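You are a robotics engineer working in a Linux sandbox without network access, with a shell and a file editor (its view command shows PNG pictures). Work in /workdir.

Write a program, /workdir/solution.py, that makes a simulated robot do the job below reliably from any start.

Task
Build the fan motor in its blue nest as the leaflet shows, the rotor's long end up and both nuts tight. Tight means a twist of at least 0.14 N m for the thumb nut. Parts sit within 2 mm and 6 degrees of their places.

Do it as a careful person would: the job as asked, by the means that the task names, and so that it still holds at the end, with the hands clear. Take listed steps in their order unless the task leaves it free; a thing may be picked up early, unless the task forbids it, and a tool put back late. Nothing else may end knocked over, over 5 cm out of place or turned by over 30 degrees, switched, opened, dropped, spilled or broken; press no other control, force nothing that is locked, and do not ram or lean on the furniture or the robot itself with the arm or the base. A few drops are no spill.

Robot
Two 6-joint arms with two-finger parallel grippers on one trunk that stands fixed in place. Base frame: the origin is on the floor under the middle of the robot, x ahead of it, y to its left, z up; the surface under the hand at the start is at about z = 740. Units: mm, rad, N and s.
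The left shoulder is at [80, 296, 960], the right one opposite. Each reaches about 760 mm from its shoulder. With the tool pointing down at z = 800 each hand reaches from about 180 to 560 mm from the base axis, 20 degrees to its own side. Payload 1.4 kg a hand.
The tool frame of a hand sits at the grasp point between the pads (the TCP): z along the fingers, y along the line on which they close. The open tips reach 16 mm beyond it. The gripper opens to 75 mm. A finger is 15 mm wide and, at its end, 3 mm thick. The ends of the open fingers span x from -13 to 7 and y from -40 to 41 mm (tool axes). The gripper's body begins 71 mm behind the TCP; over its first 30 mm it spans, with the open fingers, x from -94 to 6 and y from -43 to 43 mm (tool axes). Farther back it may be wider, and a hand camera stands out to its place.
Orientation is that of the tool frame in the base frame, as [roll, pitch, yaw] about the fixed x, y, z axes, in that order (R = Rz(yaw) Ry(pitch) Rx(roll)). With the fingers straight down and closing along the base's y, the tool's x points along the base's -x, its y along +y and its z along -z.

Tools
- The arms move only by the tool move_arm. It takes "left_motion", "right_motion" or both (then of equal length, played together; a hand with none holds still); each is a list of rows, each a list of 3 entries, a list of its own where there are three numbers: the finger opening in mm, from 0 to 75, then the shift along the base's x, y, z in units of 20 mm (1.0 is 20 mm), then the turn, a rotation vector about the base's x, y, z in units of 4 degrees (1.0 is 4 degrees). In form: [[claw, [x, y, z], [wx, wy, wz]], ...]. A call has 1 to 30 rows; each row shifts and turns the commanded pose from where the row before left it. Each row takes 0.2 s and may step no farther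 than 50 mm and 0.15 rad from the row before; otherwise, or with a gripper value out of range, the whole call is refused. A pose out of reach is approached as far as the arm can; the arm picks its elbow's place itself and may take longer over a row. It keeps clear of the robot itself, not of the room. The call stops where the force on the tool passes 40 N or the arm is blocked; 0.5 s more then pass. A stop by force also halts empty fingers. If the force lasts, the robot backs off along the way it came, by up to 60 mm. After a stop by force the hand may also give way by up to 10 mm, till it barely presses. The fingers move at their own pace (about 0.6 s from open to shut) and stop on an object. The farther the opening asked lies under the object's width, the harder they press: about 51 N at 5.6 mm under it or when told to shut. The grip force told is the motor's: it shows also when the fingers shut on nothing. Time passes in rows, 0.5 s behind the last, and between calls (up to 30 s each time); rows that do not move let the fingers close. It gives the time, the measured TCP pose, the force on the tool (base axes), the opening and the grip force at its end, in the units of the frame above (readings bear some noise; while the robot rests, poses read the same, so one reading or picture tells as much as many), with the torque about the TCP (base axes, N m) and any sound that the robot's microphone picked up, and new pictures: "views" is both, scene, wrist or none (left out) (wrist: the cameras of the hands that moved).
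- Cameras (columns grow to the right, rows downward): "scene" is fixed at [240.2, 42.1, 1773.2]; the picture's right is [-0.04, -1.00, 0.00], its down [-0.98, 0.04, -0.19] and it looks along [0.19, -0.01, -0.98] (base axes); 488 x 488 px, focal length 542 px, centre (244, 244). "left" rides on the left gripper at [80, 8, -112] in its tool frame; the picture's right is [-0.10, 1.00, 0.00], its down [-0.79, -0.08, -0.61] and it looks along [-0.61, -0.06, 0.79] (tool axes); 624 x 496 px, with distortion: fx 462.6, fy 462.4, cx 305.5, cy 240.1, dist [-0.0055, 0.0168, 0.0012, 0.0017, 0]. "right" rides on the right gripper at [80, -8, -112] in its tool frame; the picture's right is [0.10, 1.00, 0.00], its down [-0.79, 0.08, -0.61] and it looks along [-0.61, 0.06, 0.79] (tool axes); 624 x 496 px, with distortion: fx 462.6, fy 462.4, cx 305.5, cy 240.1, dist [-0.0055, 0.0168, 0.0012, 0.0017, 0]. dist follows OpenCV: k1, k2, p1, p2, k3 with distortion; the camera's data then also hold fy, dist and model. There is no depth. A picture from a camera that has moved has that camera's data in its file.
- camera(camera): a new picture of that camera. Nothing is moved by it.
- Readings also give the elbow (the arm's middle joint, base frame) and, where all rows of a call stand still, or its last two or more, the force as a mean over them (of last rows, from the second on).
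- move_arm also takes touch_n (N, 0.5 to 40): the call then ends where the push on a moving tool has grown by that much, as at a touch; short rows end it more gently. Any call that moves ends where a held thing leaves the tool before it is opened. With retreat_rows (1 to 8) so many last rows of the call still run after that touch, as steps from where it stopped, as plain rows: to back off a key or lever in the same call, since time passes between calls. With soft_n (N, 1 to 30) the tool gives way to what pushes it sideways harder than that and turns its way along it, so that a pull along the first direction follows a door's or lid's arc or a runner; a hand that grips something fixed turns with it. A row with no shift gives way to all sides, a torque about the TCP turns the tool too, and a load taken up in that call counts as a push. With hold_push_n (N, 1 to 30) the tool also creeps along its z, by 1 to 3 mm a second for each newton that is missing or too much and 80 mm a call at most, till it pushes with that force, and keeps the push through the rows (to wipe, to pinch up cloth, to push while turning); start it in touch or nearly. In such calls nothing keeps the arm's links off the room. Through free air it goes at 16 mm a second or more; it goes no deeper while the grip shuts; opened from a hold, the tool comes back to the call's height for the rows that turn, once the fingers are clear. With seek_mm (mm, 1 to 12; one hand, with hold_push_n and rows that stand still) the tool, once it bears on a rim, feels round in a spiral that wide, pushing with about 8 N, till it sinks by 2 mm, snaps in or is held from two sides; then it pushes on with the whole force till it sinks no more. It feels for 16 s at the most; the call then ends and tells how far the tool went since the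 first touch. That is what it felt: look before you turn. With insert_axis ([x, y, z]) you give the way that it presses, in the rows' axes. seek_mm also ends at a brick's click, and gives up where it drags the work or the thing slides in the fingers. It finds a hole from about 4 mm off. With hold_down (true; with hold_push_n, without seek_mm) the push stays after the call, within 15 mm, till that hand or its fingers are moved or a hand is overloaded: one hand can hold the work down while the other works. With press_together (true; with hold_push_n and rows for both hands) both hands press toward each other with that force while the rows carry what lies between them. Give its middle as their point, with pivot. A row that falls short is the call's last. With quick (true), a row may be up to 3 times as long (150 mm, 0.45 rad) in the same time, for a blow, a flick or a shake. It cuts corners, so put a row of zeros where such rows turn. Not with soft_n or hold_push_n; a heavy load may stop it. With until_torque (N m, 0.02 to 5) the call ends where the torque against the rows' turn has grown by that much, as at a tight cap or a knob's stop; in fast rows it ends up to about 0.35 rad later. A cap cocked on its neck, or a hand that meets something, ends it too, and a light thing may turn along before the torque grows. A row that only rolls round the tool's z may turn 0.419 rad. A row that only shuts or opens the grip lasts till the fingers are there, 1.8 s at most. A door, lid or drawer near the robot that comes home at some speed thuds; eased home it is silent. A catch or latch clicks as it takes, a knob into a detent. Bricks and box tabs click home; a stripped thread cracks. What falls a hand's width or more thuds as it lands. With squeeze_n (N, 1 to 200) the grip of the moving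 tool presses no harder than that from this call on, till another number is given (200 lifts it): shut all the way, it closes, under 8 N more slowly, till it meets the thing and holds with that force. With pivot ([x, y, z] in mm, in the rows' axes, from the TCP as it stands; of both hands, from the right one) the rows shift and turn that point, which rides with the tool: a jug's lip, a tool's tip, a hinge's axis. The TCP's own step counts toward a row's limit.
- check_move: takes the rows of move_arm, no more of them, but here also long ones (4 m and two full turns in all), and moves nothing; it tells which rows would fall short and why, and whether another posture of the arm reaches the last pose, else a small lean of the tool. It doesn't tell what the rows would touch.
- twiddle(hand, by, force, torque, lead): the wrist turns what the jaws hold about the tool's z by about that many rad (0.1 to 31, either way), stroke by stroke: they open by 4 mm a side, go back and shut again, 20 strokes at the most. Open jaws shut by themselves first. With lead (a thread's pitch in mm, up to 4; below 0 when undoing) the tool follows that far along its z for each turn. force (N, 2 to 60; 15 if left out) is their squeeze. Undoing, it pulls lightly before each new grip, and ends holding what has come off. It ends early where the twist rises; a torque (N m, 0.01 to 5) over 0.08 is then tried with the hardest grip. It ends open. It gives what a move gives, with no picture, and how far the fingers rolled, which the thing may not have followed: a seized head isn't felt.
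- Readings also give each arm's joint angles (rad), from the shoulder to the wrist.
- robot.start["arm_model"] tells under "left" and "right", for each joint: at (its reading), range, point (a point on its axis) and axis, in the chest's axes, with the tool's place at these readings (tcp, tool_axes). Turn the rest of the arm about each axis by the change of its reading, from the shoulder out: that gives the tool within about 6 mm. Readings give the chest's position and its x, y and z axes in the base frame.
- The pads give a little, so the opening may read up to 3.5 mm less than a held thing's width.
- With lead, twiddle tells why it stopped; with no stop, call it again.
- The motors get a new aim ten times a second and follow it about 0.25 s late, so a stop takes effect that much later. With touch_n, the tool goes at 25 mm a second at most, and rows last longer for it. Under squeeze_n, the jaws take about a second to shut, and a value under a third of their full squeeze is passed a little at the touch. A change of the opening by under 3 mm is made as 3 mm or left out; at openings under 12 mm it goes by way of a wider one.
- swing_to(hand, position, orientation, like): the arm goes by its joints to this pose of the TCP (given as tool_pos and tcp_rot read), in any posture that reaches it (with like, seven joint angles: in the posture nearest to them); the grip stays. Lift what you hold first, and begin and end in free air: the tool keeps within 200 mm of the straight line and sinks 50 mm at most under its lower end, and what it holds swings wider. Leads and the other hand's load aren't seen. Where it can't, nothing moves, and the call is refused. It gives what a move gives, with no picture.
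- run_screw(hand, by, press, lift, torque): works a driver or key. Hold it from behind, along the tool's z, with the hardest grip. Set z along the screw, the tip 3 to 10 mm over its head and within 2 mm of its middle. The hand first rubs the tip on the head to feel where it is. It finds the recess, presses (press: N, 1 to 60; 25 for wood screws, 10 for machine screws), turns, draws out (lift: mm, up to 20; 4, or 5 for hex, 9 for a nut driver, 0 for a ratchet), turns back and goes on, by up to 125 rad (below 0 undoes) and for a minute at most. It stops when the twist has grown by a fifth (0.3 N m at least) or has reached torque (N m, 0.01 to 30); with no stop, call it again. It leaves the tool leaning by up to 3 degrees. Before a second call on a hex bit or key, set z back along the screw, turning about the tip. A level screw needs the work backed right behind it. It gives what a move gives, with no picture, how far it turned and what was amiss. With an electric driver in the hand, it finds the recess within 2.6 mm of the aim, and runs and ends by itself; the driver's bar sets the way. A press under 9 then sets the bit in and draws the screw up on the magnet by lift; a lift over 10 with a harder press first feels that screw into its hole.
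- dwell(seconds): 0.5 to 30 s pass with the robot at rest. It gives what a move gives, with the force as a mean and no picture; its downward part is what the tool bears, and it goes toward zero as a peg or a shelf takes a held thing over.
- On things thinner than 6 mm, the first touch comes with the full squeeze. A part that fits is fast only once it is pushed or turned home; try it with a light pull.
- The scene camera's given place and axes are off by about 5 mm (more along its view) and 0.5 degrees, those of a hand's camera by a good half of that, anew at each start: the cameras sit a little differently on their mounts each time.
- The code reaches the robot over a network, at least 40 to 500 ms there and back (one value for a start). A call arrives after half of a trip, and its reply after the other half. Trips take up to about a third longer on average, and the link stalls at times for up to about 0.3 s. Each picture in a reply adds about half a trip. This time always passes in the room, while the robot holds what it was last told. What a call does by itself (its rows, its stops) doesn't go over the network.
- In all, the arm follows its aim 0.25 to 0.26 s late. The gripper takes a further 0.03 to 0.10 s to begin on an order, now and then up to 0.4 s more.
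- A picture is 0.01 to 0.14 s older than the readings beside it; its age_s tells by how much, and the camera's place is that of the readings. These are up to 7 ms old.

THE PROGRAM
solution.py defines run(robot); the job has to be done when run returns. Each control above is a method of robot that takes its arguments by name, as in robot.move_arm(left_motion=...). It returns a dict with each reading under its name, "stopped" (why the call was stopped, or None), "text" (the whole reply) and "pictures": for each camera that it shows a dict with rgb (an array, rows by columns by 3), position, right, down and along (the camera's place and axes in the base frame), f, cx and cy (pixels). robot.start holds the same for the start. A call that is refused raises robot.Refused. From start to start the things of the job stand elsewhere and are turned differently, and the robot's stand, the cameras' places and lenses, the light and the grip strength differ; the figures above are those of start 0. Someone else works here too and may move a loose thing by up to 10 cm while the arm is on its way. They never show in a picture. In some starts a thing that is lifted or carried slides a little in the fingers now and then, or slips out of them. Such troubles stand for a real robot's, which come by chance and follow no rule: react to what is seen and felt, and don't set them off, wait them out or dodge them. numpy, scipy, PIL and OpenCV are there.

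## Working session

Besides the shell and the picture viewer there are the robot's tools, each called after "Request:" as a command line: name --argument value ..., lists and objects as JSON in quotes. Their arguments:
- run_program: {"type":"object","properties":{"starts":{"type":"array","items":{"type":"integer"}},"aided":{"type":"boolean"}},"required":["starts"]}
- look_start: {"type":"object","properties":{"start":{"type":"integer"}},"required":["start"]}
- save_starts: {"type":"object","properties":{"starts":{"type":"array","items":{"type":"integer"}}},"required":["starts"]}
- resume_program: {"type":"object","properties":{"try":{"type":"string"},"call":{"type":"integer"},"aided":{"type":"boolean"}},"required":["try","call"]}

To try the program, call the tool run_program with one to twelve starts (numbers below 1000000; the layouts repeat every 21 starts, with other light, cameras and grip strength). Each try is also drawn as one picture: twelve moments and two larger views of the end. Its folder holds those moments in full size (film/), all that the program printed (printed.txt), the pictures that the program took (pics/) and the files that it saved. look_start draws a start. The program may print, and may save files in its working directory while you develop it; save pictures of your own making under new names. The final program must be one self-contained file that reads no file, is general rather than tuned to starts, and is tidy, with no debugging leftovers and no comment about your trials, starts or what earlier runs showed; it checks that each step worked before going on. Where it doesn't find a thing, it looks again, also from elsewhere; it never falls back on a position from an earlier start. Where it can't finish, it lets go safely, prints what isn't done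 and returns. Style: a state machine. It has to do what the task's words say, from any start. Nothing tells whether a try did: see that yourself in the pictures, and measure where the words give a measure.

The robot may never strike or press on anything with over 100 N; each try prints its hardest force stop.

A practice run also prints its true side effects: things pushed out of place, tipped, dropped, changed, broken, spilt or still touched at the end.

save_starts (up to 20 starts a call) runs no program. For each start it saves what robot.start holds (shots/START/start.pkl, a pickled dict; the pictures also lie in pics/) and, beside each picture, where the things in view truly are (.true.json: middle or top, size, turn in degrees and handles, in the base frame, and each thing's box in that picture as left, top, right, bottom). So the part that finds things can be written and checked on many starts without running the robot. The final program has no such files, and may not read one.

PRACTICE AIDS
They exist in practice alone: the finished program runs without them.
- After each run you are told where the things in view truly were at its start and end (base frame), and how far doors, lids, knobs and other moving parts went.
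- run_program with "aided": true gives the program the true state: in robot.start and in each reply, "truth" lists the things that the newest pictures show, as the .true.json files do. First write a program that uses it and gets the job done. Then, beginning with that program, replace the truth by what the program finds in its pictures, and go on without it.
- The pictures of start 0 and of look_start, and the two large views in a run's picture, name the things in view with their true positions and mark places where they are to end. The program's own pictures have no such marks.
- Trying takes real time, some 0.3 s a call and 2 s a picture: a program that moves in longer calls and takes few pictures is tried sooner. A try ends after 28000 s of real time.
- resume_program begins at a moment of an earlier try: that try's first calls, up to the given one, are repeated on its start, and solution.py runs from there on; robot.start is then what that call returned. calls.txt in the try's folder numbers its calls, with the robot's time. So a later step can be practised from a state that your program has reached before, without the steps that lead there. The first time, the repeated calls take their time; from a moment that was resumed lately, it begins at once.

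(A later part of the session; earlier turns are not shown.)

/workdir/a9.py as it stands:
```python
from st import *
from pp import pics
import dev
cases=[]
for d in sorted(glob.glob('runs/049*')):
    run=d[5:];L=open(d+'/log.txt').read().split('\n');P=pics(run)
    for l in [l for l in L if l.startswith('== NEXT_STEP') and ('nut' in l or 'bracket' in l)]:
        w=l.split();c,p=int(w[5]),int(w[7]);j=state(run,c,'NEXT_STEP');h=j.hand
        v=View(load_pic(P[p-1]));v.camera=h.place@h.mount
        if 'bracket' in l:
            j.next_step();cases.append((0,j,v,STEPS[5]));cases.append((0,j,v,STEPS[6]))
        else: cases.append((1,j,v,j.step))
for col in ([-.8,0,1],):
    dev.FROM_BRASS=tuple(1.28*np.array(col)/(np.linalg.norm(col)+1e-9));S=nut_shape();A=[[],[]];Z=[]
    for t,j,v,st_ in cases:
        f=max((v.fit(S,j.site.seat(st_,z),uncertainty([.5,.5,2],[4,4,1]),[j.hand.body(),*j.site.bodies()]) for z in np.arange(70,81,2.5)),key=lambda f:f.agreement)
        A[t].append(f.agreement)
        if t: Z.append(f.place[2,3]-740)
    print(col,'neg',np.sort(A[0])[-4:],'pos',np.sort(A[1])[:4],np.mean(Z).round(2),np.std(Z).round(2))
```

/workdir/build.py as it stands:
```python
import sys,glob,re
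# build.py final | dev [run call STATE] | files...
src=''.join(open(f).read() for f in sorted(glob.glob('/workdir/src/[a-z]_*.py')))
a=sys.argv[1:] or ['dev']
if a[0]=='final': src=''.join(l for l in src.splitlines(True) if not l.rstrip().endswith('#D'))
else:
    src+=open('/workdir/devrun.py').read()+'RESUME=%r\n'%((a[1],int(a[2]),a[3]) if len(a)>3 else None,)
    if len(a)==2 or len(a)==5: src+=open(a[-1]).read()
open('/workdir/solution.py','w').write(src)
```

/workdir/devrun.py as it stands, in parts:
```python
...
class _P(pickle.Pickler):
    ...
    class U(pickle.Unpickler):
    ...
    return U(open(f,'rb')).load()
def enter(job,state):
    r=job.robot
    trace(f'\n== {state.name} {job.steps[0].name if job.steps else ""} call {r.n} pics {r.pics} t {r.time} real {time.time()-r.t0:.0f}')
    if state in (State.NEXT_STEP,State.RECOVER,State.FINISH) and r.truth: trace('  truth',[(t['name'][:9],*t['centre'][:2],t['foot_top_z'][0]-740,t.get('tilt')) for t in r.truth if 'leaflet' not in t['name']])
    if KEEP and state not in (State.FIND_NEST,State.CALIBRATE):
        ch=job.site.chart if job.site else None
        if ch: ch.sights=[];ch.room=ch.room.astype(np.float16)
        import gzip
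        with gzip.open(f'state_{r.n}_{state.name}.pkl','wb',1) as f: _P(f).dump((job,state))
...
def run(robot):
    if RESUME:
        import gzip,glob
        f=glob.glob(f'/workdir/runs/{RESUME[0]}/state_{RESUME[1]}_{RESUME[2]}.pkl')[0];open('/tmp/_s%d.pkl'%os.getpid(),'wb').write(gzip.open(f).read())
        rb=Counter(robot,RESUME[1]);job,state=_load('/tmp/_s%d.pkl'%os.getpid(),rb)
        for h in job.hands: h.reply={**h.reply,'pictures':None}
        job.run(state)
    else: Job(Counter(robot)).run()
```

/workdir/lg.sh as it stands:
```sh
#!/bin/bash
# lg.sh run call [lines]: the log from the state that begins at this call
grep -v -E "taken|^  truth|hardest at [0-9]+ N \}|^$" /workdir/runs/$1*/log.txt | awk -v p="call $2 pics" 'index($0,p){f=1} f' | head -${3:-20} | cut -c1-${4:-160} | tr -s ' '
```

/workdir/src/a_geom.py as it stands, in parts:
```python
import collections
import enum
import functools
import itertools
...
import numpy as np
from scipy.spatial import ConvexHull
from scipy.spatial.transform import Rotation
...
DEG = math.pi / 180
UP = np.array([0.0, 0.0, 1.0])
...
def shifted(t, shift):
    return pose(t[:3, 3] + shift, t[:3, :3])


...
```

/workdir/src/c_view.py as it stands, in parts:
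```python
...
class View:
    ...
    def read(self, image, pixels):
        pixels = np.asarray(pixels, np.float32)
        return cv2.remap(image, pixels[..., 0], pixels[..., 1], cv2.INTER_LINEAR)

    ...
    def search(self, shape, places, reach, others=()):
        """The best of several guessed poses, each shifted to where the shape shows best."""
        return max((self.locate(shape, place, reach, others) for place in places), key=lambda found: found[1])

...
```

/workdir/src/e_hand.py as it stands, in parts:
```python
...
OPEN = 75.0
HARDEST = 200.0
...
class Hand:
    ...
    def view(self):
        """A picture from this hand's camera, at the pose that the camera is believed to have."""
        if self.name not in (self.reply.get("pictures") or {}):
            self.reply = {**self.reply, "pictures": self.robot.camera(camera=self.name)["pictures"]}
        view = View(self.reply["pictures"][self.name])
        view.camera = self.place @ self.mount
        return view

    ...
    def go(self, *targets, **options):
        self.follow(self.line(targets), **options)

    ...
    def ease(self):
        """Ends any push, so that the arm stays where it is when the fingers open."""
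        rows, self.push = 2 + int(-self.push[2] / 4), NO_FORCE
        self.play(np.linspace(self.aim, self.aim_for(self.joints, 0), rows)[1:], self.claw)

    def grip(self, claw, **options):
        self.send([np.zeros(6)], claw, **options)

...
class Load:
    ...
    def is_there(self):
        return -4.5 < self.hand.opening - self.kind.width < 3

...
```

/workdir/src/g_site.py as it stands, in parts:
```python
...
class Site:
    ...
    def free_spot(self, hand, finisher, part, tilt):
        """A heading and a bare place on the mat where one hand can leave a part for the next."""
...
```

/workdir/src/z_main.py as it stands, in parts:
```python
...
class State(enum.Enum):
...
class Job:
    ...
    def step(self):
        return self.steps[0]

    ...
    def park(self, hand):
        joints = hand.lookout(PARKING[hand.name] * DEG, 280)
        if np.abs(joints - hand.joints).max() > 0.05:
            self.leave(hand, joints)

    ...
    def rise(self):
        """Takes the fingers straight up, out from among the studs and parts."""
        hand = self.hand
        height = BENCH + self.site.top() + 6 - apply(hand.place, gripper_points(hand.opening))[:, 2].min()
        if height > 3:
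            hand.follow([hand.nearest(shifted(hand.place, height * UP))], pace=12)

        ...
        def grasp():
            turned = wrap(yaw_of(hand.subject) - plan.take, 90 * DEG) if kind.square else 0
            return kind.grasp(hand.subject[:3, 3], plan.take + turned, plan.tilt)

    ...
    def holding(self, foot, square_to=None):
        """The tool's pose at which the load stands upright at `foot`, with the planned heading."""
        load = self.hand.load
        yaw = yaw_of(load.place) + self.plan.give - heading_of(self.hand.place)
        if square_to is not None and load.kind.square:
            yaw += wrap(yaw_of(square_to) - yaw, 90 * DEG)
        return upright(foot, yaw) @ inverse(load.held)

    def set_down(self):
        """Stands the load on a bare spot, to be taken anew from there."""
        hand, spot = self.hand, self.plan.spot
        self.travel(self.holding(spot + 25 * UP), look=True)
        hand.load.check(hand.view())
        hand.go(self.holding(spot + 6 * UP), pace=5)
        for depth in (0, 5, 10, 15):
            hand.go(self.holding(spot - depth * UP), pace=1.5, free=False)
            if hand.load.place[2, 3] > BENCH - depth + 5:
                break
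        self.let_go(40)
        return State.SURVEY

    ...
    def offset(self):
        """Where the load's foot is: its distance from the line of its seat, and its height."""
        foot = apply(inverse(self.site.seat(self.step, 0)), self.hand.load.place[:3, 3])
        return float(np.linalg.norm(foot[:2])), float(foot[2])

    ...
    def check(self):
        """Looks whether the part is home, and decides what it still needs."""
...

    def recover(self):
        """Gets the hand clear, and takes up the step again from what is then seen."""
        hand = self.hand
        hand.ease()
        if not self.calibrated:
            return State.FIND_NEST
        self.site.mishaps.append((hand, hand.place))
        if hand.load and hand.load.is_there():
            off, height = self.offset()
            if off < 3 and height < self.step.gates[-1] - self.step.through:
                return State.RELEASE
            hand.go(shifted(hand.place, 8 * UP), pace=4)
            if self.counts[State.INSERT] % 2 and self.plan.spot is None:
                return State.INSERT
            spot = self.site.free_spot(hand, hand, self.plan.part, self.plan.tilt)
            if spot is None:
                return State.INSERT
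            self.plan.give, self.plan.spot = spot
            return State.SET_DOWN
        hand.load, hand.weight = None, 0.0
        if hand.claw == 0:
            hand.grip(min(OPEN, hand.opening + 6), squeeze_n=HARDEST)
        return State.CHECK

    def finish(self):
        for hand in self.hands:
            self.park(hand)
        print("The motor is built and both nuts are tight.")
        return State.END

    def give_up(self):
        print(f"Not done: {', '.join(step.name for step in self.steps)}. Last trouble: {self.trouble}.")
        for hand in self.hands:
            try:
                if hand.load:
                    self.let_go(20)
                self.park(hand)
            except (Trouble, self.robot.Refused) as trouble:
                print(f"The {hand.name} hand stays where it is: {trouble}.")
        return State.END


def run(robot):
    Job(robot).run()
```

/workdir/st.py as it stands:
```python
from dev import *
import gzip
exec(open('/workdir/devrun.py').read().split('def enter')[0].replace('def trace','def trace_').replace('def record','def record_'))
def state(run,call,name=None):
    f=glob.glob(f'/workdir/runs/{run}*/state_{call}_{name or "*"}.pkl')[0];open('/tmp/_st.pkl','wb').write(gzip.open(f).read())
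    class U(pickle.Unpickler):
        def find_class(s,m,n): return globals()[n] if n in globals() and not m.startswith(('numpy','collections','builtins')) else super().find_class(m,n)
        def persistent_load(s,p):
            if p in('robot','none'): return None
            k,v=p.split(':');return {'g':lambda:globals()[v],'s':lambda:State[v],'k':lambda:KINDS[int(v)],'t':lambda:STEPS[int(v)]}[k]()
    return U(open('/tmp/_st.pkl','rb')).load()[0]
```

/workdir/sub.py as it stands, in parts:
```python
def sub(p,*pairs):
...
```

```bash
cd /workdir && python - <<'E'
from sub import sub
sub('a_geom.py',('import collections\n','import collections\nimport contextlib\n'),('from scipy.spatial import','from scipy.linalg import block_diag\nfrom scipy.spatial import'))
sub('z_main.py',
('''        hand.load.check(hand.view())
        hand.go(self.holding(spot + 6''','''        with contextlib.suppress(Trouble):
            hand.load.check(hand.view())
        hand.go(self.holding(spot + 6'''),
(('    def recover(self):','    def finish(self):'),'''    def recover(self):
        """Gets the hand clear, and takes up the step again from what is then seen."""
        hand, plan = self.hand, self.plan
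        hand.ease()
        if not self.calibrated:
            return State.FIND_NEST
        self.site.mishaps.append((hand, hand.place))
        if hand.load and hand.load.is_there():
            off, height = self.offset()
            if off < 3 and height < self.step.gates[-1] - self.step.through:
                return State.RELEASE
            hand.go(shifted(hand.place, 8 * UP), pace=4)
            if self.counts[State.INSERT] % 2 and plan.spot is None and not self.counts[State.GIVE_UP]:
                return State.INSERT
            plan.give, plan.spot = self.site.free_spot(hand, hand, plan.part, plan.tilt) or (plan.take, plan.part.foot)
            return State.SET_DOWN
        hand.load, hand.weight = None, 0.0
        if hand.claw == 0:
            hand.grip(min(OPEN, hand.opening + 6), squeeze_n=HARDEST)
        return State.CHECK

'''),
(('    def give_up(self):','def run(robot):'),'''    def give_up(self):
        """Leaves a held part standing safely, takes the hands clear and tells what is left to do."""
        print(f"Not done: {', '.join(step.name for step in self.steps)}. Last trouble: {self.trouble}.")
        try:
            state = self.recover()
            if state in (State.RELEASE, State.SET_DOWN):
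                getattr(self, state.name.lower())()
            if self.calibrated:
                self.rise()
            self.park(self.hand)
        except (Trouble, self.robot.Refused) as trouble:
            print(f"The {self.hand.name} hand stays where it is: {trouble}.")
        return State.END


'''))
s=open('devrun.py').read()
s=s.replace("def enter(job,state):","""def upgrade(job):
    if job.site and not hasattr(job.site,'mishaps'): job.site.mishaps=[]
    for h in job.hands:
        if len(h.lag.doubt)==15: h.lag.doubt=np.pad(h.lag.doubt,(0,3))
    return job
def enter(job,state):""").replace("        job.run(state)","        upgrade(job).run(state)")
open('devrun.py','w').write(s)
s=open('st.py').read().replace("return U(open('/tmp/_st.pkl','rb')).load()[0]","return upgrade(U(open('/tmp/_st.pkl','rb')).load()[0])");open('st.py','w').write(s)
E
python a9.py; cat > a8.py <<'E'
from st import *
import time
for run,c in (('049_start93',65),('049_start99',214)):
    j=state(run,c);s=j.site;s.chart.room=s.chart.room.astype(float)
    for k in range(3):
        t0=time.time();p=s.plan(j.step,True);print(run,p.hand.name,round(p.cost,1),np.array([p.tilt,p.take,p.give])/DEG,p.spot,round(time.time()-t0,1))
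        s.mishaps.append((p.hand,p.part.kind.grasp(p.part.foot,p.take,p.tilt)))
E
python a8.py; for k in "0 1 2 3 4" "5 6 7 8 9" "10 11 12 13 14" "15 16 17 18 19"; do python t3.py $k 2>/dev/null & done; wait
```

```text
[-0.8, 0, 1] neg [0.18 0.21 0.23 0.24] pos [0.91 0.92 0.92 0.92] 75.18 0.24
049_start93 right 81.7 [54.   37.75 41.2 ] [380. -20. 740.] 0.6
049_start93 right 91.7 [54.   37.75 41.2 ] [380. -20. 740.] 0.6
049_start93 right 101.7 [54.   37.75 41.2 ] [380. -20. 740.] 0.6
049_start99 right 31.1 [42.   37.5  43.18] [380.   0. 740.] 1.3
049_start99 right 41.1 [42.   37.5  43.18] [380.   0. 740.] 1.6
049_start99 right 45.2 [42.   52.5  43.18] [380.   0. 740.] 1.7
5 [535, -10] l26/-37c15 r26/0c17 l34/-30c13 l34/-30c10 r30/0c14 r30/30c8 [r34:60] r42/38c34 [l30:132]  35
10 [535.0, 190.0] l18/-45c12 l34/0c12 l18/-15c0 l18/-15c1 l18/0c7 l18/-15c2 [l18:84] l30/-7c7 [l26:132]  36
15 [535, 90] l18/-45c12 l30/0c16 l34/-22c11 l18/-22c3 l30/0c12 l30/-22c7 [l26:72] r42/43c31>l18/-22c1 [l26:132]  40
0 [535.0, 90.0] l18/-45c12 l18/-0c10 l38/-22c20 l18/-22c3 r18/43c22>l18/-0c6 l30/-22c7 [l26:72] l34/-22c20 [l26:132]  40
6 [585.0, -10.0] l34/-37c23 l38/0c28 r34/30c11 r34/30c12 r38/0c29 r38/22c19 [r46:54] l34/-30c9 [l34:96]  36
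11 [535.0, 40.0] l26/-37c13 l26/0c12 l26/-30c5 l26/-30c5 r34/0c19 r34/30c10 [l30:60] r38/38c25 [l30:132]  34
16 [535, 90] l18/-45c12 l18/-0c8 l34/-22c10 l34/-22c12 l38/-0c35 l34/-22c11 [l26:72] r18/43c12>l18/-22c1 [l26:132]  36
1 [535.0, 190.0] l18/-45c13 l34/-0c15 l18/-15c1 l18/-15c1 r22/43c16>l18/-0c3 l18/-15c2 [l18:84] r18/43c13>l18/-8c1 [l26:132]  38
7 [535.0, -10.0] l26/-37c15 l30/0c15 r34/30c14 r38/30c26 r30/0c18 r30/30c7 [r34:60] l22/-30c5 [l30:132]  33
12 [535.0, -10.0] l26/-37c15 l30/0c13 r26/30c6 r26/30c7 r30/0c12 r30/30c7 [r34:60] l22/-30c4 [l30:132]  33
17 [535.0, 40.0] l26/-37c13 l26/-0c15 l34/-30c14 l26/-30c5 r34/0c23 l34/-30c8 [l30:60] r34/38c9 [l30:132]  34
2 [535.0, 40.0] l26/-37c13 l26/-0c13 l34/-30c14 r46/49c39>l26/-30c5 l26/-0c9 l30/-30c8 [l30:60] r34/38c9 [l30:132]  36
8 [535.0, -10.0] l26/-37c15 l30/0c19 r26/30c6 l50/-43c45>r26/30c7 r30/0c16 r30/30c7 [r34:60] r26/38c6 [l30:132]  33
13 [535.0, -10.0] l26/-37c15 l30/-0c15 r26/30c6 l30/-30c8 r30/0c13 r30/30c7 [r34:60] r26/38c6 [l30:132]  32
18 [535, 90] l26/-37c14 l18/-0c8 l18/-22c2 l26/-22c7 r18/43c23>l18/-0c6 l26/-22c6 [l26:72] r18/43c12>l18/-22c1 [l26:132]  36
3 [535.0, 140.0] l18/-45c12 l34/-0c18 l34/-15c9 l22/-15c3 l18/-0c8 l22/-22c4 [l22:78] l18/-15c1 [l26:132]  35
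14 [585.0, -10.0] l34/-37c23 l38/-0c28 r34/30c11 r34/30c12 r38/0c27 r38/22c18 [r46:54] r34/30c11 [l34:96]  35
9 [535.0, 190.0] l18/-45c13 r54/43c48>l18/-0c4 l18/-15c0 l18/-15c1 l18/-0c8 l22/-15c2 [l18:84] r38/43c28>l18/-8c1 [l26:132]  38
4 [535.0, -10.0] l26/-37c15 l30/-0c19 l46/-37c40 l30/-30c8 r30/0c18 r30/30c7 [r34:60] l22/-30c5 [l30:132]  29
19 [535.0, 90.0] l18/-45c12 l18/0c8 l18/-22c2 l18/-22c2 r18/43c19>l18/0c6 l34/-22c10 [l26:72] l26/-22c22 [l26:132]  33
```

```bash
cd /workdir && python sm.py 049 | cut -c1-330; ./lg.sh 049_start113 $(grep "== INSERT lower" runs/049_start113/log.txt | head -1 | awk '{print $6}') 26 | sed 's/^.*->//'
```

```text
049_start100: | upper bearing pick@114+15 inse@129+22 | first nut pick@191+12 | second nut set_@224+7 || FINISH t 532.2 real 605
049_start101: | stator surv@56+14<<no stator stands on the bench>> reco@70+1 surv@72+15 inse@94+6~5/1 | rotor inse@119+1<<the motor does not show as expected>> reco@120+2 inse@122+1<<the motor does not show as expected>> reco@123+2 set_@125+8 | first nut pick@222+13~2/-0 inse@235+33 | second nut inse@286+30 || FINISH t 612.7 rea
049_start110: | upper bearing inse@119+22 | second nut pick@202+17 || FINISH t 434.9 real 574
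049_start111: | lower bearing inse@28+16 pres@60+9{ 69 stops so far: 1, the hardest at 44 N | stopped in row 17 (left han}<<stopped in row 17 (left hand): the force on the tool passed >> reco@69+1 | stator pick@78+1<<the stator is no longer where it was>> reco@79+1 pick@88+12 inse@100+48<<the stator does not go in>> reco@148+2 i
049_start113: | lower bearing inse@30+44 | upper bearing pick@154+15 || FINISH t 451.1 real 549
049_start93: | lower bearing pick@20+1<<the bearing is no longer where it was>> reco@21+1 | stator surv@59+6<<no hand can bring the stator to its place>> reco@65+1 surv@67+6<<no hand can bring the stator to its place>> reco@73+1 surv@75+6<<no hand can bring the stator to its place>> reco@81+1 surv@83+6<<no hand can bring the sta
049_start94: | rotor surv@107+14<<no rotor stands on the bench>> reco@121+1 | upper bearing inse@138+26 || FINISH t 454.1 real 580
049_start95: | upper bearing inse@124+22 || FINISH t 483.6 real 611
049_start96: | lower bearing pres@39+8{ 47 stops so far: 1, the hardest at 40 N | stopped in row 10 (left han}<<stopped in row 10 (left hand): the force on the tool passed >> reco@47+1 | stator inse@64+22 | second nut inse@215+4~1/4 || FINISH t 462.7 real 518
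049_start97: | stator pick@57+1<<the stator is no longer where it was>> reco@58+1 | rotor inse@102+20 | upper bearing inse@144+20 | front bracket pick@176+7~3/2 | first nut inse@213+1<<the thumb nut does not sit well in the fingers>> reco@214+2 inse@216+1<<the thumb nut does not sit well in the fingers>> reco@217+2 set_@219+8 ||
049_start98: | rotor inse@104+1<<the motor does not show as expected>> reco@105+2 || FINISH t 406.6 real 483
049_start99: | lower bearing inse@27+15 | front bracket pick@152+17 | second nut pick@214+39<<the fingers do not get round the thumb nut>> reco@253+1 pick@262+39<<the fingers do not get round the thumb nut>> reco@301+1 pick@310+2<<the thumb nut is no longer where it was>> reco@312+1 pick@321+39<<the fingers do not get round the 
== INSERT lower bearing call 30 pics 22 t 60.9 real 58
[h0.84][0.92/123][0.85/170] hover (1.3801428055781433, 99.5570401898201)
 [71.56] [ 0.1 -0.1 0.1] [-0.1 0.1 71.4] 
 [43.45] [0.2 0.1 0. ] [-0.1 -0. 43.7] 
 [27.9] [0.1 0. 0. ] [-0.3 0.4 27.7] 
 [20.9] [ 0.1 -0. 0. ] [-0.8 0.6 21.3] 
 [18.9 14.4] [-0.4 -0.6 0. ] [ 2.6 -1.7 18.5] 
 [17.98] [-0.2 -0.3 0. ] [ 1.5 -1. 18.5] -2.0
 [18.02] [-0.2 -0.3 0. ] [ 1.5 -1. 18.5] -2.0
 [18.03] [-0.2 -0.3 0. ] [ 1.5 -1. 18.5] -2.0
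 [24.9] [0.2 0.2 0.1] [-0.6 1.4 20.2] 
 [20.9] [-0.1 0.2 0.1] [-0.6 1.2 18.6] 
 [18.9 14.4] [-0.8 -0.4 -0. ] [ 2.5 -0.7 18.6] 
 [18.05] [-0.7 -0.1 -0. ] [ 2.2 -0.6 18.5] -2.0
 [18.] [-0.6 0.4 -0. ] [ 0.2 0.8 18.6] -2.0
 [18.07] [-0.4 0.5 -0. ] [ 0.2 0.8 18.5] -2.0
 [24.9] [-0.3 0.3 -0. ] [ 0.4 0.4 24. ] 
 [20.9] [-0. -0.3 0.3] [ 1.3 2.2 18.7] 
 [18.9 14.4] [-0.7 -0.1 -0. ] [ 3.2 -1.2 18.5] 
 [17.97] [-0.3 -0.4 0.1] [ 2.2 -0. 18.5] -2.0
 [17.96] [-0.3 -0.1 0.1] [ 1.8 0.1 18.4] -2.0
 [17.93] [0.1 0.5 0.1] [-0.2 1.3 18.4] -2.0
 [24.9] [-0.5 0. -0.1] [ 1.6 0.2 25.1] 
 [20.9] [-0.3 0.1 -0.1] [-1. 0.9 19.1] 
 [18.9 14.4] [-0.3 -0.3 0. ] [ 1.6 0.4 18.4] 
 [17.94] [-0.2 -0. -0. ] [ 1.6 0.3 18.5] -2.0
```

```bash
cd /workdir && python build.py dev && python -c "import ast;ast.parse(open('solution.py').read())"
```

```text
(no output)
```

Request:
run_program --starts '[93,99,111,110,102,103,105,107]' --aided true

```text
start 93: the program ran to its end; ended at 1727 s after 856 calls; force stops 0; side effects: none; picture: runs/050_start93/film.png
truly, at the start (base frame, mm): ball bearing middle [436.0, 452.0, 743.0], turned 1.0 degrees; ball bearing middle [483.0, 100.0, 743.0], turned 41.0 degrees; wound stator middle [662.0, 44.0, 758.0], turned 40.0 degrees; rotor middle [470.0, 44.0, 786.0], turned -138.0 degrees; front motor bracket middle [371.0, 148.0, 752.0], turned -74.0 degrees; thumb nut middle [579.0, 288.0, 746.0], turned -91.0 degrees; thumb nut middle [662.0, -103.0, 746.0], turned 128.0 degrees; rear motor bracket middle [535.0, 190.0, 783.0], turned -90.0 degrees
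truly, at the end (base frame, mm): wound stator middle [535.0, 189.0, 780.0], turned 89.0 degrees; rotor middle [536.0, 190.0, 796.0], turned -119.0 degrees; front motor bracket middle [535.0, 190.0, 802.0], turned -91.0 degrees; thumb nut middle [558.0, 166.0, 816.0], turned 176.0 degrees; thumb nut middle [512.0, 214.0, 816.0], turned 135.0 degrees; rear motor bracket middle [535.0, 190.0, 783.0], turned -91.0 degrees
The motor is built and both nuts are tight.

start 99: the program ran to its end; ended at 192 s after 109 calls; force stops 0; side effects: none; picture: runs/050_start99/film.png
truly, at the start (base frame, mm): ball bearing middle [304.0, -2.0, 743.0], turned 117.0 degrees; ball bearing middle [568.0, 275.0, 743.0], turned 108.0 degrees; wound stator middle [616.0, 204.0, 758.0], turned -43.0 degrees; rotor middle [626.0, 99.0, 786.0], turned 109.0 degrees; front motor bracket middle [375.0, -185.0, 752.0], turned 115.0 degrees; thumb nut middle [613.0, 33.0, 746.0], turned -58.0 degrees; thumb nut middle [471.0, -79.0, 746.0], turned 56.0 degrees; rear motor bracket middle [535.0, 90.0, 783.0], turned -90.0 degrees
truly, at the end (base frame, mm): ball bearing middle [304.0, -2.0, 743.0], turned 117.0 degrees; ball bearing middle [534.0, 91.0, 759.0], turned 61.0 degrees; wound stator middle [616.0, 204.0, 758.0], turned -43.0 degrees; rotor middle [626.0, 99.0, 786.0], turned 109.0 degrees; front motor bracket middle [375.0, -185.0, 752.0], turned 115.0 degrees; thumb nut middle [613.0, 33.0, 746.0], turned -58.0 degrees; thumb nut middle [471.0, -79.0, 746.0], turned 56.0 degrees
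Not done: lower bearing, stator, rotor, upper bearing, front bracket, first nut, second nut. Last trouble: the lower bearing does not go home.

start 111: the program ran to its end; ended at 1700 s after 982 calls; force stops 0; side effects: none; picture: runs/050_start111/film.png
truly, at the start (base frame, mm): ball bearing middle [424.0, -34.0, 743.0], turned -44.0 degrees; ball bearing middle [519.0, 102.0, 743.0], turned 67.0 degrees; wound stator middle [565.0, 215.0, 758.0], turned -113.0 degrees; rotor middle [461.0, 23.0, 786.0], turned -98.0 degrees; front motor bracket middle [548.0, -287.0, 752.0], turned -144.0 degrees; thumb nut middle [431.0, 91.0, 746.0], turned -148.0 degrees; thumb nut middle [600.0, 130.0, 746.0], turned 106.0 degrees; rear motor bracket middle [585.0, -10.0, 783.0], turned -90.0 degrees
truly, at the end (base frame, mm): wound stator middle [586.0, -11.0, 780.0], turned -91.0 degrees; rotor middle [585.0, -10.0, 796.0], turned -110.0 degrees; front motor bracket middle [585.0, -10.0, 802.0], turned 179.0 degrees; thumb nut middle [608.0, -34.0, 816.0], turned 137.0 degrees; thumb nut middle [562.0, 13.0, 816.0], turned 31.0 degrees; rear motor bracket middle [585.0, -10.0, 783.0], turned -91.0 degrees
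The motor is built and both nuts are tight.

start 110: the program ran to its end; ended at 1364 s after 716 calls; force stops 0; side effects: none; picture: runs/050_start110/film.png
truly, at the start (base frame, mm): ball bearing middle [431.0, -84.0, 743.0], turned 134.0 degrees; ball bearing middle [648.0, 218.0, 743.0], turned 31.0 degrees; wound stator middle [393.0, 3.0, 758.0], turned -178.0 degrees; rotor middle [619.0, 61.0, 786.0], turned 45.0 degrees; front motor bracket middle [424.0, -304.0, 752.0], turned -109.0 degrees; thumb nut middle [655.0, -30.0, 746.0], turned -157.0 degrees; thumb nut middle [518.0, -383.0, 746.0], turned 24.0 degrees; rear motor bracket middle [535.0, -10.0, 783.0], turned -90.0 degrees
truly, at the end (base frame, mm): wound stator middle [536.0, -10.0, 780.0], turned 89.0 degrees; rotor middle [535.0, -10.0, 796.0], turned 35.0 degrees; front motor bracket middle [535.0, -10.0, 802.0], turned -91.0 degrees; thumb nut middle [512.0, 14.0, 816.0], turned 140.0 degrees; thumb nut middle [558.0, -34.0, 816.0], turned 8.0 degrees; rear motor bracket middle [535.0, -10.0, 783.0], turned -91.0 degrees
The motor is built and both nuts are tight.

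start 102: the program ran to its end; ended at 1477 s after 845 calls; force stops 0; side effects: none; picture: runs/050_start102/film.png
truly, at the start (base frame, mm): ball bearing middle [625.0, 250.0, 743.0], turned 173.0 degrees; ball bearing middle [517.0, -14.0, 743.0], turned -42.0 degrees; wound stator middle [395.0, 327.0, 758.0], turned -100.0 degrees; rotor middle [425.0, -32.0, 786.0], turned 118.0 degrees; front motor bracket middle [562.0, -166.0, 752.0], turned -21.0 degrees; thumb nut middle [507.0, 192.0, 746.0], turned 14.0 degrees; thumb nut middle [531.0, -247.0, 746.0], turned -146.0 degrees
truly, at the end (base frame, mm): wound stator middle [536.0, 90.0, 780.0], turned -91.0 degrees; rotor middle [535.0, 90.0, 796.0], turned 138.0 degrees; front motor bracket middle [535.0, 90.0, 802.0], turned 89.0 degrees; thumb nut middle [558.0, 66.0, 816.0], turned -63.0 degrees; thumb nut middle [512.0, 114.0, 816.0], turned -126.0 degrees
The motor is built and both nuts are tight.

start 103: the program ran to its end; ended at 1391 s after 749 calls; force stops 0; side effects: none; picture: runs/050_start103/film.png
truly, at the start (base frame, mm): ball bearing middle [427.0, 136.0, 743.0], turned -53.0 degrees; ball bearing middle [461.0, -22.0, 743.0], turned 72.0 degrees; wound stator middle [437.0, 206.0, 758.0], turned -118.0 degrees; rotor middle [513.0, 210.0, 786.0], turned 77.0 degrees; front motor bracket middle [544.0, -271.0, 752.0], turned 171.0 degrees; thumb nut middle [617.0, 113.0, 746.0], turned 152.0 degrees; thumb nut middle [471.0, -136.0, 746.0], turned -158.0 degrees
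truly, at the end (base frame, mm): wound stator middle [535.0, 90.0, 780.0], turned -91.0 degrees; rotor middle [535.0, 90.0, 796.0], turned 68.0 degrees; front motor bracket middle [535.0, 90.0, 802.0], turned -91.0 degrees; thumb nut middle [512.0, 114.0, 816.0], turned 144.0 degrees; thumb nut middle [558.0, 66.0, 816.0], turned 165.0 degrees
The motor is built and both nuts are tight.

start 105: the program ran to its end; ended at 1379 s after 624 calls; force stops 0; side effects: none; picture: runs/050_start105/film.png
truly, at the start (base frame, mm): ball bearing middle [375.0, 290.0, 743.0], turned 59.0 degrees; ball bearing middle [471.0, 242.0, 743.0], turned 153.0 degrees; wound stator middle [564.0, 305.0, 758.0], turned -24.0 degrees; rotor middle [667.0, 159.0, 786.0], turned -28.0 degrees; front motor bracket middle [454.0, -231.0, 752.0], turned 71.0 degrees; thumb nut middle [640.0, 85.0, 746.0], turned -143.0 degrees; thumb nut middle [513.0, -36.0, 746.0], turned 20.0 degrees; rear motor bracket middle [535.0, 90.0, 783.0], turned -90.0 degrees
truly, at the end (base frame, mm): wound stator middle [535.0, 90.0, 780.0], turned -1.0 degrees; rotor middle [535.0, 89.0, 796.0], turned -37.0 degrees; front motor bracket middle [534.0, 90.0, 802.0], turned 179.0 degrees; thumb nut middle [512.0, 114.0, 816.0], turned 161.0 degrees; thumb nut middle [558.0, 66.0, 816.0], turned 1.0 degrees
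The motor is built and both nuts are tight.

start 107: the program ran to its end; ended at 206 s after 111 calls; force stops 0; side effects: none; picture: runs/050_start107/film.png
truly, at the start (base frame, mm): ball bearing middle [653.0, -1.0, 743.0], turned -92.0 degrees; ball bearing middle [451.0, 244.0, 743.0], turned 97.0 degrees; wound stator middle [550.0, 179.0, 758.0], turned 141.0 degrees; rotor middle [651.0, 152.0, 786.0], turned 0.0 degrees; front motor bracket middle [400.0, -45.0, 752.0], turned 44.0 degrees; thumb nut middle [461.0, 170.0, 746.0], turned -140.0 degrees; thumb nut middle [542.0, -231.0, 746.0], turned 5.0 degrees; rear motor bracket middle [535.0, 40.0, 783.0], turned -90.0 degrees
truly, at the end (base frame, mm): ball bearing middle [653.0, -1.0, 743.0], turned -92.0 degrees; ball bearing middle [534.0, 40.0, 759.0], turned 91.0 degrees; wound stator middle [550.0, 179.0, 758.0], turned 141.0 degrees; rotor middle [651.0, 152.0, 786.0], turned 0.0 degrees; front motor bracket middle [400.0, -45.0, 752.0], turned 44.0 degrees; thumb nut middle [461.0, 170.0, 746.0], turned -140.0 degrees; thumb nut middle [542.0, -231.0, 746.0], turned 5.0 degrees; rear motor bracket middle [535.0, 40.0, 783.0], turned -90.0 degrees
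Not done: lower bearing, stator, rotor, upper bearing, front bracket, first nut, second nut. Last trouble: the lower bearing does not go home.
```

```bash
cd /workdir; python sm.py 050 | cut -c1-700; for s in 99 107; do ./lg.sh 050_start$s $(grep "== RELEASE lower" runs/050_start$s/log.txt | head -1 | awk '{print $6}') 34 | grep -v "^==\|\] press"; grep -B4 -m1 "== RELEASE lower" runs/050_start$s/log.txt | tr -s ' '; grep truth runs/050_start$s/log.txt | tail -1 | cut -c1-100; done
```

```text
050_start102: | lower bearing pick@20+13 | front bracket set_@153+7 | first nut run_@209+113 tigh@322+240<<the nut does not come tight>> reco@562+2 run_@566+8 tigh@574+97 | second nut set_@689+7 pick@702+17 run_@728+62 tigh@790+52 || FINISH t 1473.8 real 2544
050_start103: | front bracket set_@146+7 | first nut inse@195+45<<the first nut does not go in>> reco@240+2 inse@242+32 run_@278+103 tigh@381+217 | second nut pick@606+12 run_@626+65 tigh@691+55 || FINISH t 1388.0 real 2359
050_start105: | front bracket set_@148+7 | first nut pick@191+12 run_@211+112 tigh@323+79 | second nut run_@425+71 tigh@496+125 || FINISH t 1375.2 real 2038
050_start107: | lower bearing pick@20+2<<the bearing is no longer where it was>> reco@22+1 chec@92+1<<the lower bearing does not go home>> reco@93+1 chec@94+1<<the lower bearing does not go home>> reco@95+1 chec@96+1<<the lower bearing does not go home>> reco@97+1 chec@98+1<<the lower bearing does not go home>> reco@99+1 chec@100+1<<the lower bearing does not go home>> reco@101+1 chec@102+1<<the lower bearing does not go home>> reco@103+1 chec@104+1<<the lower bearing does not go home>> reco@105+1 chec@106+1<<the lower bearing does not go home>> reco@107+1 chec@108+1<<the lower bearing does not go home>> give@109+0 || GIVE_UP t 201.7 real 159
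050_start110: | stator pick@56+7<<the stator is not in the fingers>> reco@63+2 inse@80+7~6/2 | upper bearing inse@136+19 | front bracket pick@167+1<<the front bracket is no longer where it was>> reco@168+1 | first nut run_@228+108 tigh@336+122 | second nut inse@474+20 run_@498+60 tigh@558+124<<the nut does not come tight>> reco@682+2 run_@686+8 tigh@694+19 || FINISH t 1360.4 real 2457
050_start111: | lower bearing inse@28+28 | front bracket pick@158+1<<the front bracket is no longer where it was>> reco@159+1 | first nut run_@213+11<<the fingers missed the nut>> reco@224+2 run_@228+143 tigh@371+297<<the nut does not come tight>> reco@668+2 run_@672+8 tigh@680+50 | second nut pick@738+15 inse@753+27 run_@784+87 tigh@871+108 || FINISH t 1696.4 real 3119
050_start93: | stator pick@61+2<<the stator is no longer where it was>> reco@63+1 pick@72+2<<the stator is no longer where it was>> reco@74+1 pick@83+2<<the stator is no longer where it was>> reco@85+1 pick@94+2<<the stator is no longer where it was>> reco@96+1 pick@105+8<<the stator does not sit well in the fingers>> reco@113+2 set_@115+7~4/6 inse@138+1{ 139 stopped in row 4 (left hand): the held thing left the tool; the c}<<stopped in row 4 (left hand): the held thing left the tool; >> reco@139+2 set_@156+8 inse@177+7~3/1 | upper bearing inse@232+21 | front bracket inse@272+1{ 273 stopped in row 6 (left hand): the held thing left the tool; the c}<<stopped in row 6 (left hand): the held thi
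050_start99: | lower bearing pres@61+15 chec@88+1<<the lower bearing does not go home>> reco@89+1 chec@90+1<<the lower bearing does not go home>> reco@91+1 chec@92+1<<the lower bearing does not go home>> reco@93+1 chec@94+1<<the lower bearing does not go home>> reco@95+1 chec@96+1<<the lower bearing does not go home>> reco@97+1 chec@98+1<<the lower bearing does not go home>> reco@99+1 chec@100+1<<the lower bearing does not go home>> reco@101+1 chec@102+1<<the lower bearing does not go home>> reco@103+1 chec@104+1<<the lower bearing does not go home>> reco@105+1 chec@106+1<<the lower bearing does not go home>> give@107+0 || GIVE_UP t 187.9 real 149
 pushed 5.0 [2.7, -0.6, 4.8]
[0.98/245][0.78/232] on stack 0.9 138 [ 0.18 -0.18 16.57 0.49 1.28 -0. ]
 press [-0.01 0.19 2.61 -0.41 0.11 0.02]
 pushed 28 [-1.7, -0.6, 25.2]
[0.98/240][0.81/232] on stack 0.89 148 [-0.07 0.44 15.17 6.93 7.1 0. ]
 press [ 0.89 0.73 3.44 -0.29 0.08 0.09]
 pushed 32 [2.5, -1.8, 28.6]
[0.99/228][0.78/226] on stack 0.88 144 [ 0.23 0.29 14.67 7.03 6.82 -0. ]
 press [ 2.16 -0.7 3.58 -0.51 -0.34 -0. ]
 pushed 33.0 [-2.5, 0.0, 29.7]
[0.98/222][0.83/229] on stack 0.87 147 [ 0.17 0.17 14.55 6.79 7.21 0. ]
 press [ 1.63 -0.18 3.64 -0.07 -0.54 0.05]
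 pushed 33.0 [2.4, -2.2, 29.3]
[0.98/235][0.80/235] on stack 0.88 143 [-0.09 0.41 15.22 6.76 6.98 0.01]
TROUBLE CHECK the lower bearing does not go home
[h0.89][0.97/295][0.84/259] -> [27.9] [-0.5 0.2 -0.1] [ 1.3 -0.1 27.9] 
[h0.85][0.97/297][0.86/221] -> [20.9] [-0.4 0.3 -0. ] [ 0.3 0.5 19.5] 
[h0.85][0.96/295][0.80/205] -> [18.9 14.4] [-0.7 0.2 -0. ] [ 0.1 0.2 17.3] 

== RELEASE lower bearing call 34 pics 27 t 70.9 real 58
  truth [('ball bear', 304.0, -2.0, 0.0, 0), ('ball bear', 534.0, 91.0, 13.0, 11), ('wound sta', 616
 pushed 7.0 [-2.1, 1.2, 6.1]
[0.99/212][0.86/217] on stack 0.96 130 [ 0.11 -0.13 16.32 -0.01 0.51 0. ]
 press [ 0.09 -0.58 2.94 0.51 -0.45 0.11]
 pushed 28 [-1.3, 1.2, 25.6]
[0.99/214][0.88/217] on stack 0.9 130 [-0.23 0.15 15.38 6.16 6.99 0. ]
 press [ 0.71 -0.14 3.22 0.65 -0.29 0.11]
 pushed 32 [2.2, 0.0, 28.7]
[0.99/222][0.87/219] on stack 0.85 130 [-0.23 0.14 15.35 6.34 7.25 0.01]
 press [ 0.7 -0.62 3.07 0.48 -0.31 -0.11]
 pushed 33.0 [1.3, -2.0, 29.0]
[0.99/235][0.87/226] on stack 0.88 130 [-0.06 0.06 15.11 6.41 7.15 0. ]
 press [-1.02 -0.52 3.47 0.51 -0.07 -0.04]
 pushed 33.0 [1.9, -1.9, 30.1]
[0.99/217][0.90/219] on stack 0.88 135 [ 0.08 -0.01 14.86 6.34 7.02 -0.01]
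TROUBLE CHECK the lower bearing does not go home
[h0.95][0.95/305][0.90/218] -> [18.9 14.4] [-0.5 -0.8 0. ] [ 2. -1.2 18.3] 
[h0.95][0.96/304][0.89/219] -> [17.85] [-0.3 -0.4 0. ] [ 1.9 -1.1 18.5] -2.0
[h0.90][0.96/308][0.87/203] -> [18.02] [0.3 0.6 0. ] [-0.7 0.4 17.5] -2.0

== RELEASE lower bearing call 47 pics 37 t 102.0 real 81
  truth [('ball bear', 653.0, -1.0, 0.0, 0), ('ball bear', 534.0, 40.0, 13.0, 10), ('wound sta', 550
```

```bash
cd /workdir && cat > nl.py <<'E'
import sys,glob,re
# compact log of nut turning
for run in sys.argv[1:]:
  for f in sorted(glob.glob(f'/workdir/runs/{run}*/log.txt')):
    o=f.split('/')[-2];on=False
    for l in open(f):
        if l.startswith('== '):
            on=l.split()[1] in('RUN_DOWN','TIGHTEN')
            if on: o+='\n '+l.split()[1][:3]+'@'+l.split()[5]
        if not on: continue
        s=re.search(r'strokes (\w+) \[([^]]*)\]',l)
        if s: o+=' '+s[1][0]+str([round(float(x)) for x in s[2].split()])
        s=re.search(r'on stack \S+ \d+ \[([^]]*)\]',l)
        if s: o+=' %.1f'%(float(s[1].split()[2])-70)
        s=re.search(r'felt \[([^]]*)\]',l)
        if s: o+=' F(%.2f)'%(sum(map(float,s[1].split()[1:]))/3)
        if 'torque grew' in l: o+=' S'+re.search(r'row (\d+)',l)[1]
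        if 'TROUBLE' in l: o+=' <<'+l[8:].strip()+'>>'
    print(o)
E
python nl.py 050_start102 050_start103 050_start110 050_start111 050_start105 050_start93
```

```text
050_start102
 RUN@209 l[26, -7, -67] 4.6 4.5 4.7 4.9 4.6 4.5 4.4 4.3 4.2 4.0 3.9 3.7 3.6 3.4 3.4 3.3 3.2 3.1 2.9 2.8 2.5 2.5 2.4
 TIG@322 F(0.08) 2.4 2.2 2.1 2.2 1.9 1.7 1.5 1.5 1.4 1.2 1.1 1.0 0.8 0.7 0.6 0.6 0.3 0.2 0.1 0.1 S4 0.1 F(0.24) 0.2 S5 0.2 F(0.13) 0.2 S6 0.1 F(0.14) 0.1 S7 0.2 F(0.18) 0.1 S3 0.1 F(0.17) 0.0 S3 0.1 F(0.20) -0.0 S3 -0.0 F(0.20) 0.0 S3 0.0 F(0.22) -0.0 S3 <<TIGHTEN the nut does not come tight>>
 RUN@566 l[30, -13, -73] -0.1 0.2 0.2 -0.1
 TIG@574 F(0.08) -0.1 S7 -0.1 F(0.18) -0.1 S8 -0.0 F(0.23) -0.2 S3 -0.1 F(0.24) -0.1 S3 -0.1 F(0.19) -0.1 S3 -0.2 F(0.27) -0.1 S3 -0.1 F(0.29)
 RUN@728 l[26, 44, -88] 4.5 4.6 4.6 5.0 4.9 4.6 4.3 4.0 3.8 3.5 3.2 2.9 2.5 2.3
 TIG@790 F(0.10) 2.3 2.0 1.7 1.4 1.1 0.8 0.5 S12 0.5 F(0.38)
050_start103
 RUN@278 l[26, -8, -80] 4.8 4.8 5.0 4.6 4.6 4.5 4.3 4.1 4.0 3.8 3.7 3.5 3.4 3.2 3.1 2.9 2.8 2.6 2.5 2.3
 TIG@381 F(0.09) 2.3 2.0 1.9 1.9 1.6 1.5 1.4 1.3 1.0 1.2 0.9 0.8 0.7 0.5 0.3 0.1 0.0 S12 -0.0 F(0.26) -0.0 S5 -0.0 F(0.13) -0.0 S6 -0.1 F(0.12) 0.0 S6 -0.0 F(0.14) 0.0 S7 0.0 F(0.27) 0.0 S3 0.0 F(0.21) 0.0 S3 0.1 F(0.32)
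 RUN@626 l[26, 42, -90] 4.5 4.7 4.7 5.1 4.9 4.6 4.4 4.0 3.7 3.4 3.1 2.8 2.5 2.2
 TIG@691 F(0.10) 2.1 1.9 1.6 1.2 0.9 0.7 0.4 S9 0.4 F(0.41)
050_start110
 RUN@228 r[34, 88, 22] 5.0 5.0 4.8 4.8 4.5 4.3 4.0 4.1 3.8 3.8 3.6 3.4 3.3 3.2 3.0 3.0 2.7 2.5 2.4 2.2
 TIG@336 F(0.09) 2.2 2.1 1.9 2.0 1.7 1.6 1.4 1.2 1.1 0.9 0.7 0.5 0.5 0.2 0.1 0.1 -0.1 -0.2 S6 -0.2 F(0.40)
 RUN@498 l[26, 28, -98] 5.0 5.2 5.3 4.9 4.6 4.4 4.1 3.7 3.5 3.3 2.9 2.7 2.4 2.2
 TIG@558 F(0.12) 2.1 1.9 1.6 1.3 1.0 0.7 0.4 0.2 S7 0.1 F(0.18) 0.1 S5 0.1 F(0.10) 0.2 S6 0.1 F(0.10) 0.2 S7 0.1 F(0.15) 0.2 S3 0.1 F(0.17) 0.2 S8 0.1 F(0.29) <<TIGHTEN the nut does not come tight>>
 RUN@686 l[30, 35, -97] 0.4 0.3 0.5 0.0
 TIG@694 F(0.15) 0.1 S3 0.1 F(0.51)
050_start111
 RUN@213 r[42, 68, 20] 5.0 4.9 5.0 5.1 <<RUN_DOWN the fingers missed the nut>>
 RUN@228 r[42, 68, 20] 5.2 5.0 5.0 5.1 4.9 4.8 4.7 4.6 4.5 4.5 4.4 4.2 4.0 4.0 3.9 3.6 3.5 3.4 3.3 3.2 3.1 3.0 2.9 2.8 2.8 2.5 2.4
 TIG@371 F(0.14) 2.3 2.3 2.2 2.1 2.0 1.9 1.8 1.8 1.7 1.5 1.3 1.3 1.2 1.1 1.0 0.9 0.8 0.7 0.6 0.4 0.3 0.3 0.2 0.0 -0.0 -0.1 -0.1 S5 -0.1 F(0.10) -0.1 S5 -0.1 F(0.16) -0.1 S6 -0.1 F(0.14) -0.1 S6 -0.1 F(0.06) -0.0 S6 -0.1 F(0.09) -0.0 S7 -0.0 F(0.13) -0.0 S7 -0.1 F(0.10) -0.1 S8 -0.1 F(0.21) -0.1 S3 -0.0 F(0.22) -0.1 S3 <<TIGHTEN the nut does not come tight>>
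 RUN@672 r[42, 68, 20] -0.2 -0.2 -0.3 -0.0
 TIG@680 F(0.07) -0.0 S9 -0.2 F(0.26) -0.1 S3 -0.1 F(0.24) -0.0 S3 -0.1 F(0.42)
 RUN@784 l[34, 13, -77] 5.3 5.2 5.3 5.0 4.9 4.6 4.5 4.3 4.1 3.9 3.7 3.5 3.3 3.1 2.9 2.7 2.5 2.3
 TIG@871 F(0.17) 2.2 2.0 1.8 1.6 1.4 1.3 1.1 0.9 0.7 0.5 0.3 S6 0.3 F(0.13) 0.3 S8 0.3 F(0.28) 0.3 S3 0.3 F(0.47)
050_start105
 RUN@211 l[26, -7, -85] 5.4 5.3 5.3 5.4 5.2 5.1 4.9 4.8 4.6 4.5 4.2 4.1 4.0 3.7 3.6 3.4 3.3 3.2 2.9 2.7 2.6 2.5 2.2
 TIG@323 F(0.08) 2.2 2.2 1.9 1.6 1.6 1.3 1.1 0.9 0.7 0.6 0.6 S3 0.6 F(0.33)
 RUN@425 l[30, 44, -88] 5.1 5.1 4.9 5.3 5.1 4.8 4.5 4.2 4.0 3.6 3.3 3.0 2.8 2.4 2.1
 TIG@496 F(0.11) 2.2 1.8 1.5 1.2 0.9 0.7 S11 0.6 F(0.28) 0.7 S5 0.7 F(0.21) 0.7 S5 0.6 F(0.17) 0.7 S6 0.6 F(0.16) 0.6 S7 0.6 F(0.17) 0.6 S8 0.6 F(0.35)
050_start93
 RUN@327 l[18, 4, -80] 5.0 5.0 5.3 4.9 4.7 4.5 4.2 4.1 3.8 3.7 3.5 3.4 3.2 2.9 2.8 2.5 2.4 2.3
 TIG@415 F(0.06) 2.2 2.1 1.8 1.6 1.5 1.3 0.9 0.8 0.7 0.4 0.4 0.2 S15 0.2 F(0.10) 0.2 S7 0.2 F(0.16) 0.2 S8 0.2 F(0.24) 0.2 S3 0.1 F(0.26)
 RUN@584 l[30, 56, -76] 4.8 4.8 4.7 5.2 5.0 4.7 4.4 4.1 3.8 3.6 3.2 2.9 2.6 2.3
 TIG@648 F(0.12) 2.3 2.0 1.8 1.5 1.1 0.8 0.6 S12 0.5 F(0.22) 0.5 S5 0.5 F(0.11) 0.5 S6 0.6 F(0.08) 0.5 S7 0.5 F(0.16) 0.5 S8 0.5 F(0.15) 0.5 S3 0.5 F(0.19) <<TIGHTEN the nut does not come tight>>
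 RUN@770 l[26, 56, -76] 0.2 0.1 0.1 0.5
 TIG@778 F(0.08) 0.6 S3 0.6 F(0.21) 0.6 S3 0.5 F(0.22) 0.6 S9 0.6 F(0.26) 0.6 S3 0.6 F(0.28) 0.6 S3 0.6 F(0.31)
```

```bash
cd /workdir && python - <<'E'
s=open('nl.py').read()
s=s.replace("""        s=re.search(r'felt""","""        s=re.search(r'yaw \\[([^]]*)\\]',l)
        if s and V: o+='y'+s[1].replace('.0','').replace(' ','')
        s=re.search(r'felt""").replace("""        if s: o+=' F(%.2f)'%(sum(map(float,s[1].split()[1:]))/3)""","""        if s: o+=' F(%s)'%','.join('%.0f'%(100*float(x)) for x in s[1].split())""").replace("for run in sys.argv[1:]:","V='-v' in sys.argv\nfor run in sys.argv[1:]:")
open('nl.py','w').write(s)
E
python nl.py 050_start102 050_start105 050_start110 -v | grep -v RUN; grep -m3 "torque grew" runs/050_start102/log.txt | cut -c1-400
```

```text
050_start102
 TIG@322 F(16,8,8,9) 2.4y-3 2.2y-63 2.1y-124 2.2y-179 1.9y122 1.7y61 1.5y3 1.5y-57 1.4y-117 1.2y-177 1.1y124 1.0y64 0.8y3 0.7y-56 0.6y-116 0.6y-176 0.3y125 0.2y65 0.1y4 0.1y-39 S4 0.1y-39 F(8,8,20,43) 0.2y-42 S5 0.2y-42 F(23,12,12,15) 0.2y-44 S6 0.1y-46 F(22,24,12,7) 0.1y-48 S7 0.2y-50 F(32,23,21,9) 0.1y-52 S3 0.1y-50 F(31,29,16,7) 0.0y-53 S3 0.1y-51 F(31,27,20,12) -0.0y-53 S3 -0.0y-51 F(35,26,27,8) 0.0y-54 S3 0.0y-52 F(45,31,21,15) -0.0y-54 S3 <<TIGHTEN the nut does not come tight>>
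 TIG@574 F(8,9,6,8) -0.1y-52 S7 -0.1y-55 F(36,23,18,13) -0.1y-58 S8 -0.0y-58 F(43,31,23,15) -0.2y-60 S3 -0.1y-58 F(33,35,25,12) -0.1y-61 S3 -0.1y-59 F(35,27,14,16) -0.1y-61 S3 -0.2y-60 F(38,35,26,20) -0.1y-62 S3 -0.1y-60 F(36,34,32,22)
 TIG@790 F(8,9,6,15) 2.3y-62,28 2.0y-62,-107 1.7y-62,118 1.4y-62,-18 1.1y-62,-152 0.8y-62,73 0.5y-62,-62 S12 0.5y-62,-119 F(8,29,32,54)
050_start105
 TIG@323 F(11,7,10,7) 2.2y50 2.2y-20 1.9y-101 1.6y-179 1.6y106 1.3y28 1.1y-50 0.9y-126 0.7y161 0.6y81 0.6y15 S3 0.6y9 F(14,29,33,36)
 TIG@496 F(12,10,11,13) 2.2y-154,1 1.8y70,1 1.5y-65,1 1.2y160,1 0.9y25,1 0.7y-110,1 S11 0.6y-164,1 F(19,31,19,35) 0.7y-173,1 S5 0.7y-174,2 F(21,6,14,44) 0.7y-176,1 S5 0.6y-176,2 F(15,15,14,21) 0.7y-177,1 S6 0.6y178,2 F(35,26,13,10) 0.6y177,1 S7 0.6y175,2 F(31,25,13,14) 0.6y173,1 S8 0.6y168,2 F(39,39,32,35)
050_start110
 TIG@336 F(14,13,5,10) 2.2y93 2.1y29 1.9y-43 2.0y-107 1.7y-178 1.6y117 1.4y48 1.2y-17 1.1y-88 0.9y-154 0.7y138 0.5y73 0.5y3 0.2y-62 0.1y-132 0.1y163 -0.1y92 -0.2y36 S6 -0.2y13 F(13,32,31,56)
 TIG@558 F(15,11,12,14) 2.1y62,9 1.9y-73,8 1.6y152,8 1.3y18,9 1.0y-117,9 0.7y108,9 0.4y-28,9 0.2y-161,8 S7 0.1y174,8 F(12,3,14,36) 0.1y173,8 S5 0.1y171,9 F(10,5,7,17) 0.2y171,9 S6 0.1y168,9 F(11,14,11,6) 0.2y167,8 S7 0.1y164,10 F(29,24,12,10) 0.2y162,8 S3 0.1y164,10 F(37,26,15,9) 0.2y162,8 S8 0.1y160,10 F(38,35,24,27) <<TIGHTEN the nut does not come tight>>
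 TIG@694 F(17,12,16,16) 0.1y157,8 S3 0.1y152,8 F(45,52,57,45)
  { 436 stopped in row 4 (left hand): the torque grew by the amount asked; the commanded pose is now the measured one }
  { 452 stopped in row 5 (left hand): the torque grew by the amount asked; the commanded pose is now the measured one }
  { 471 stopped in row 6 (left hand): the torque grew by the amount asked; the commanded pose is now the measured one }
```

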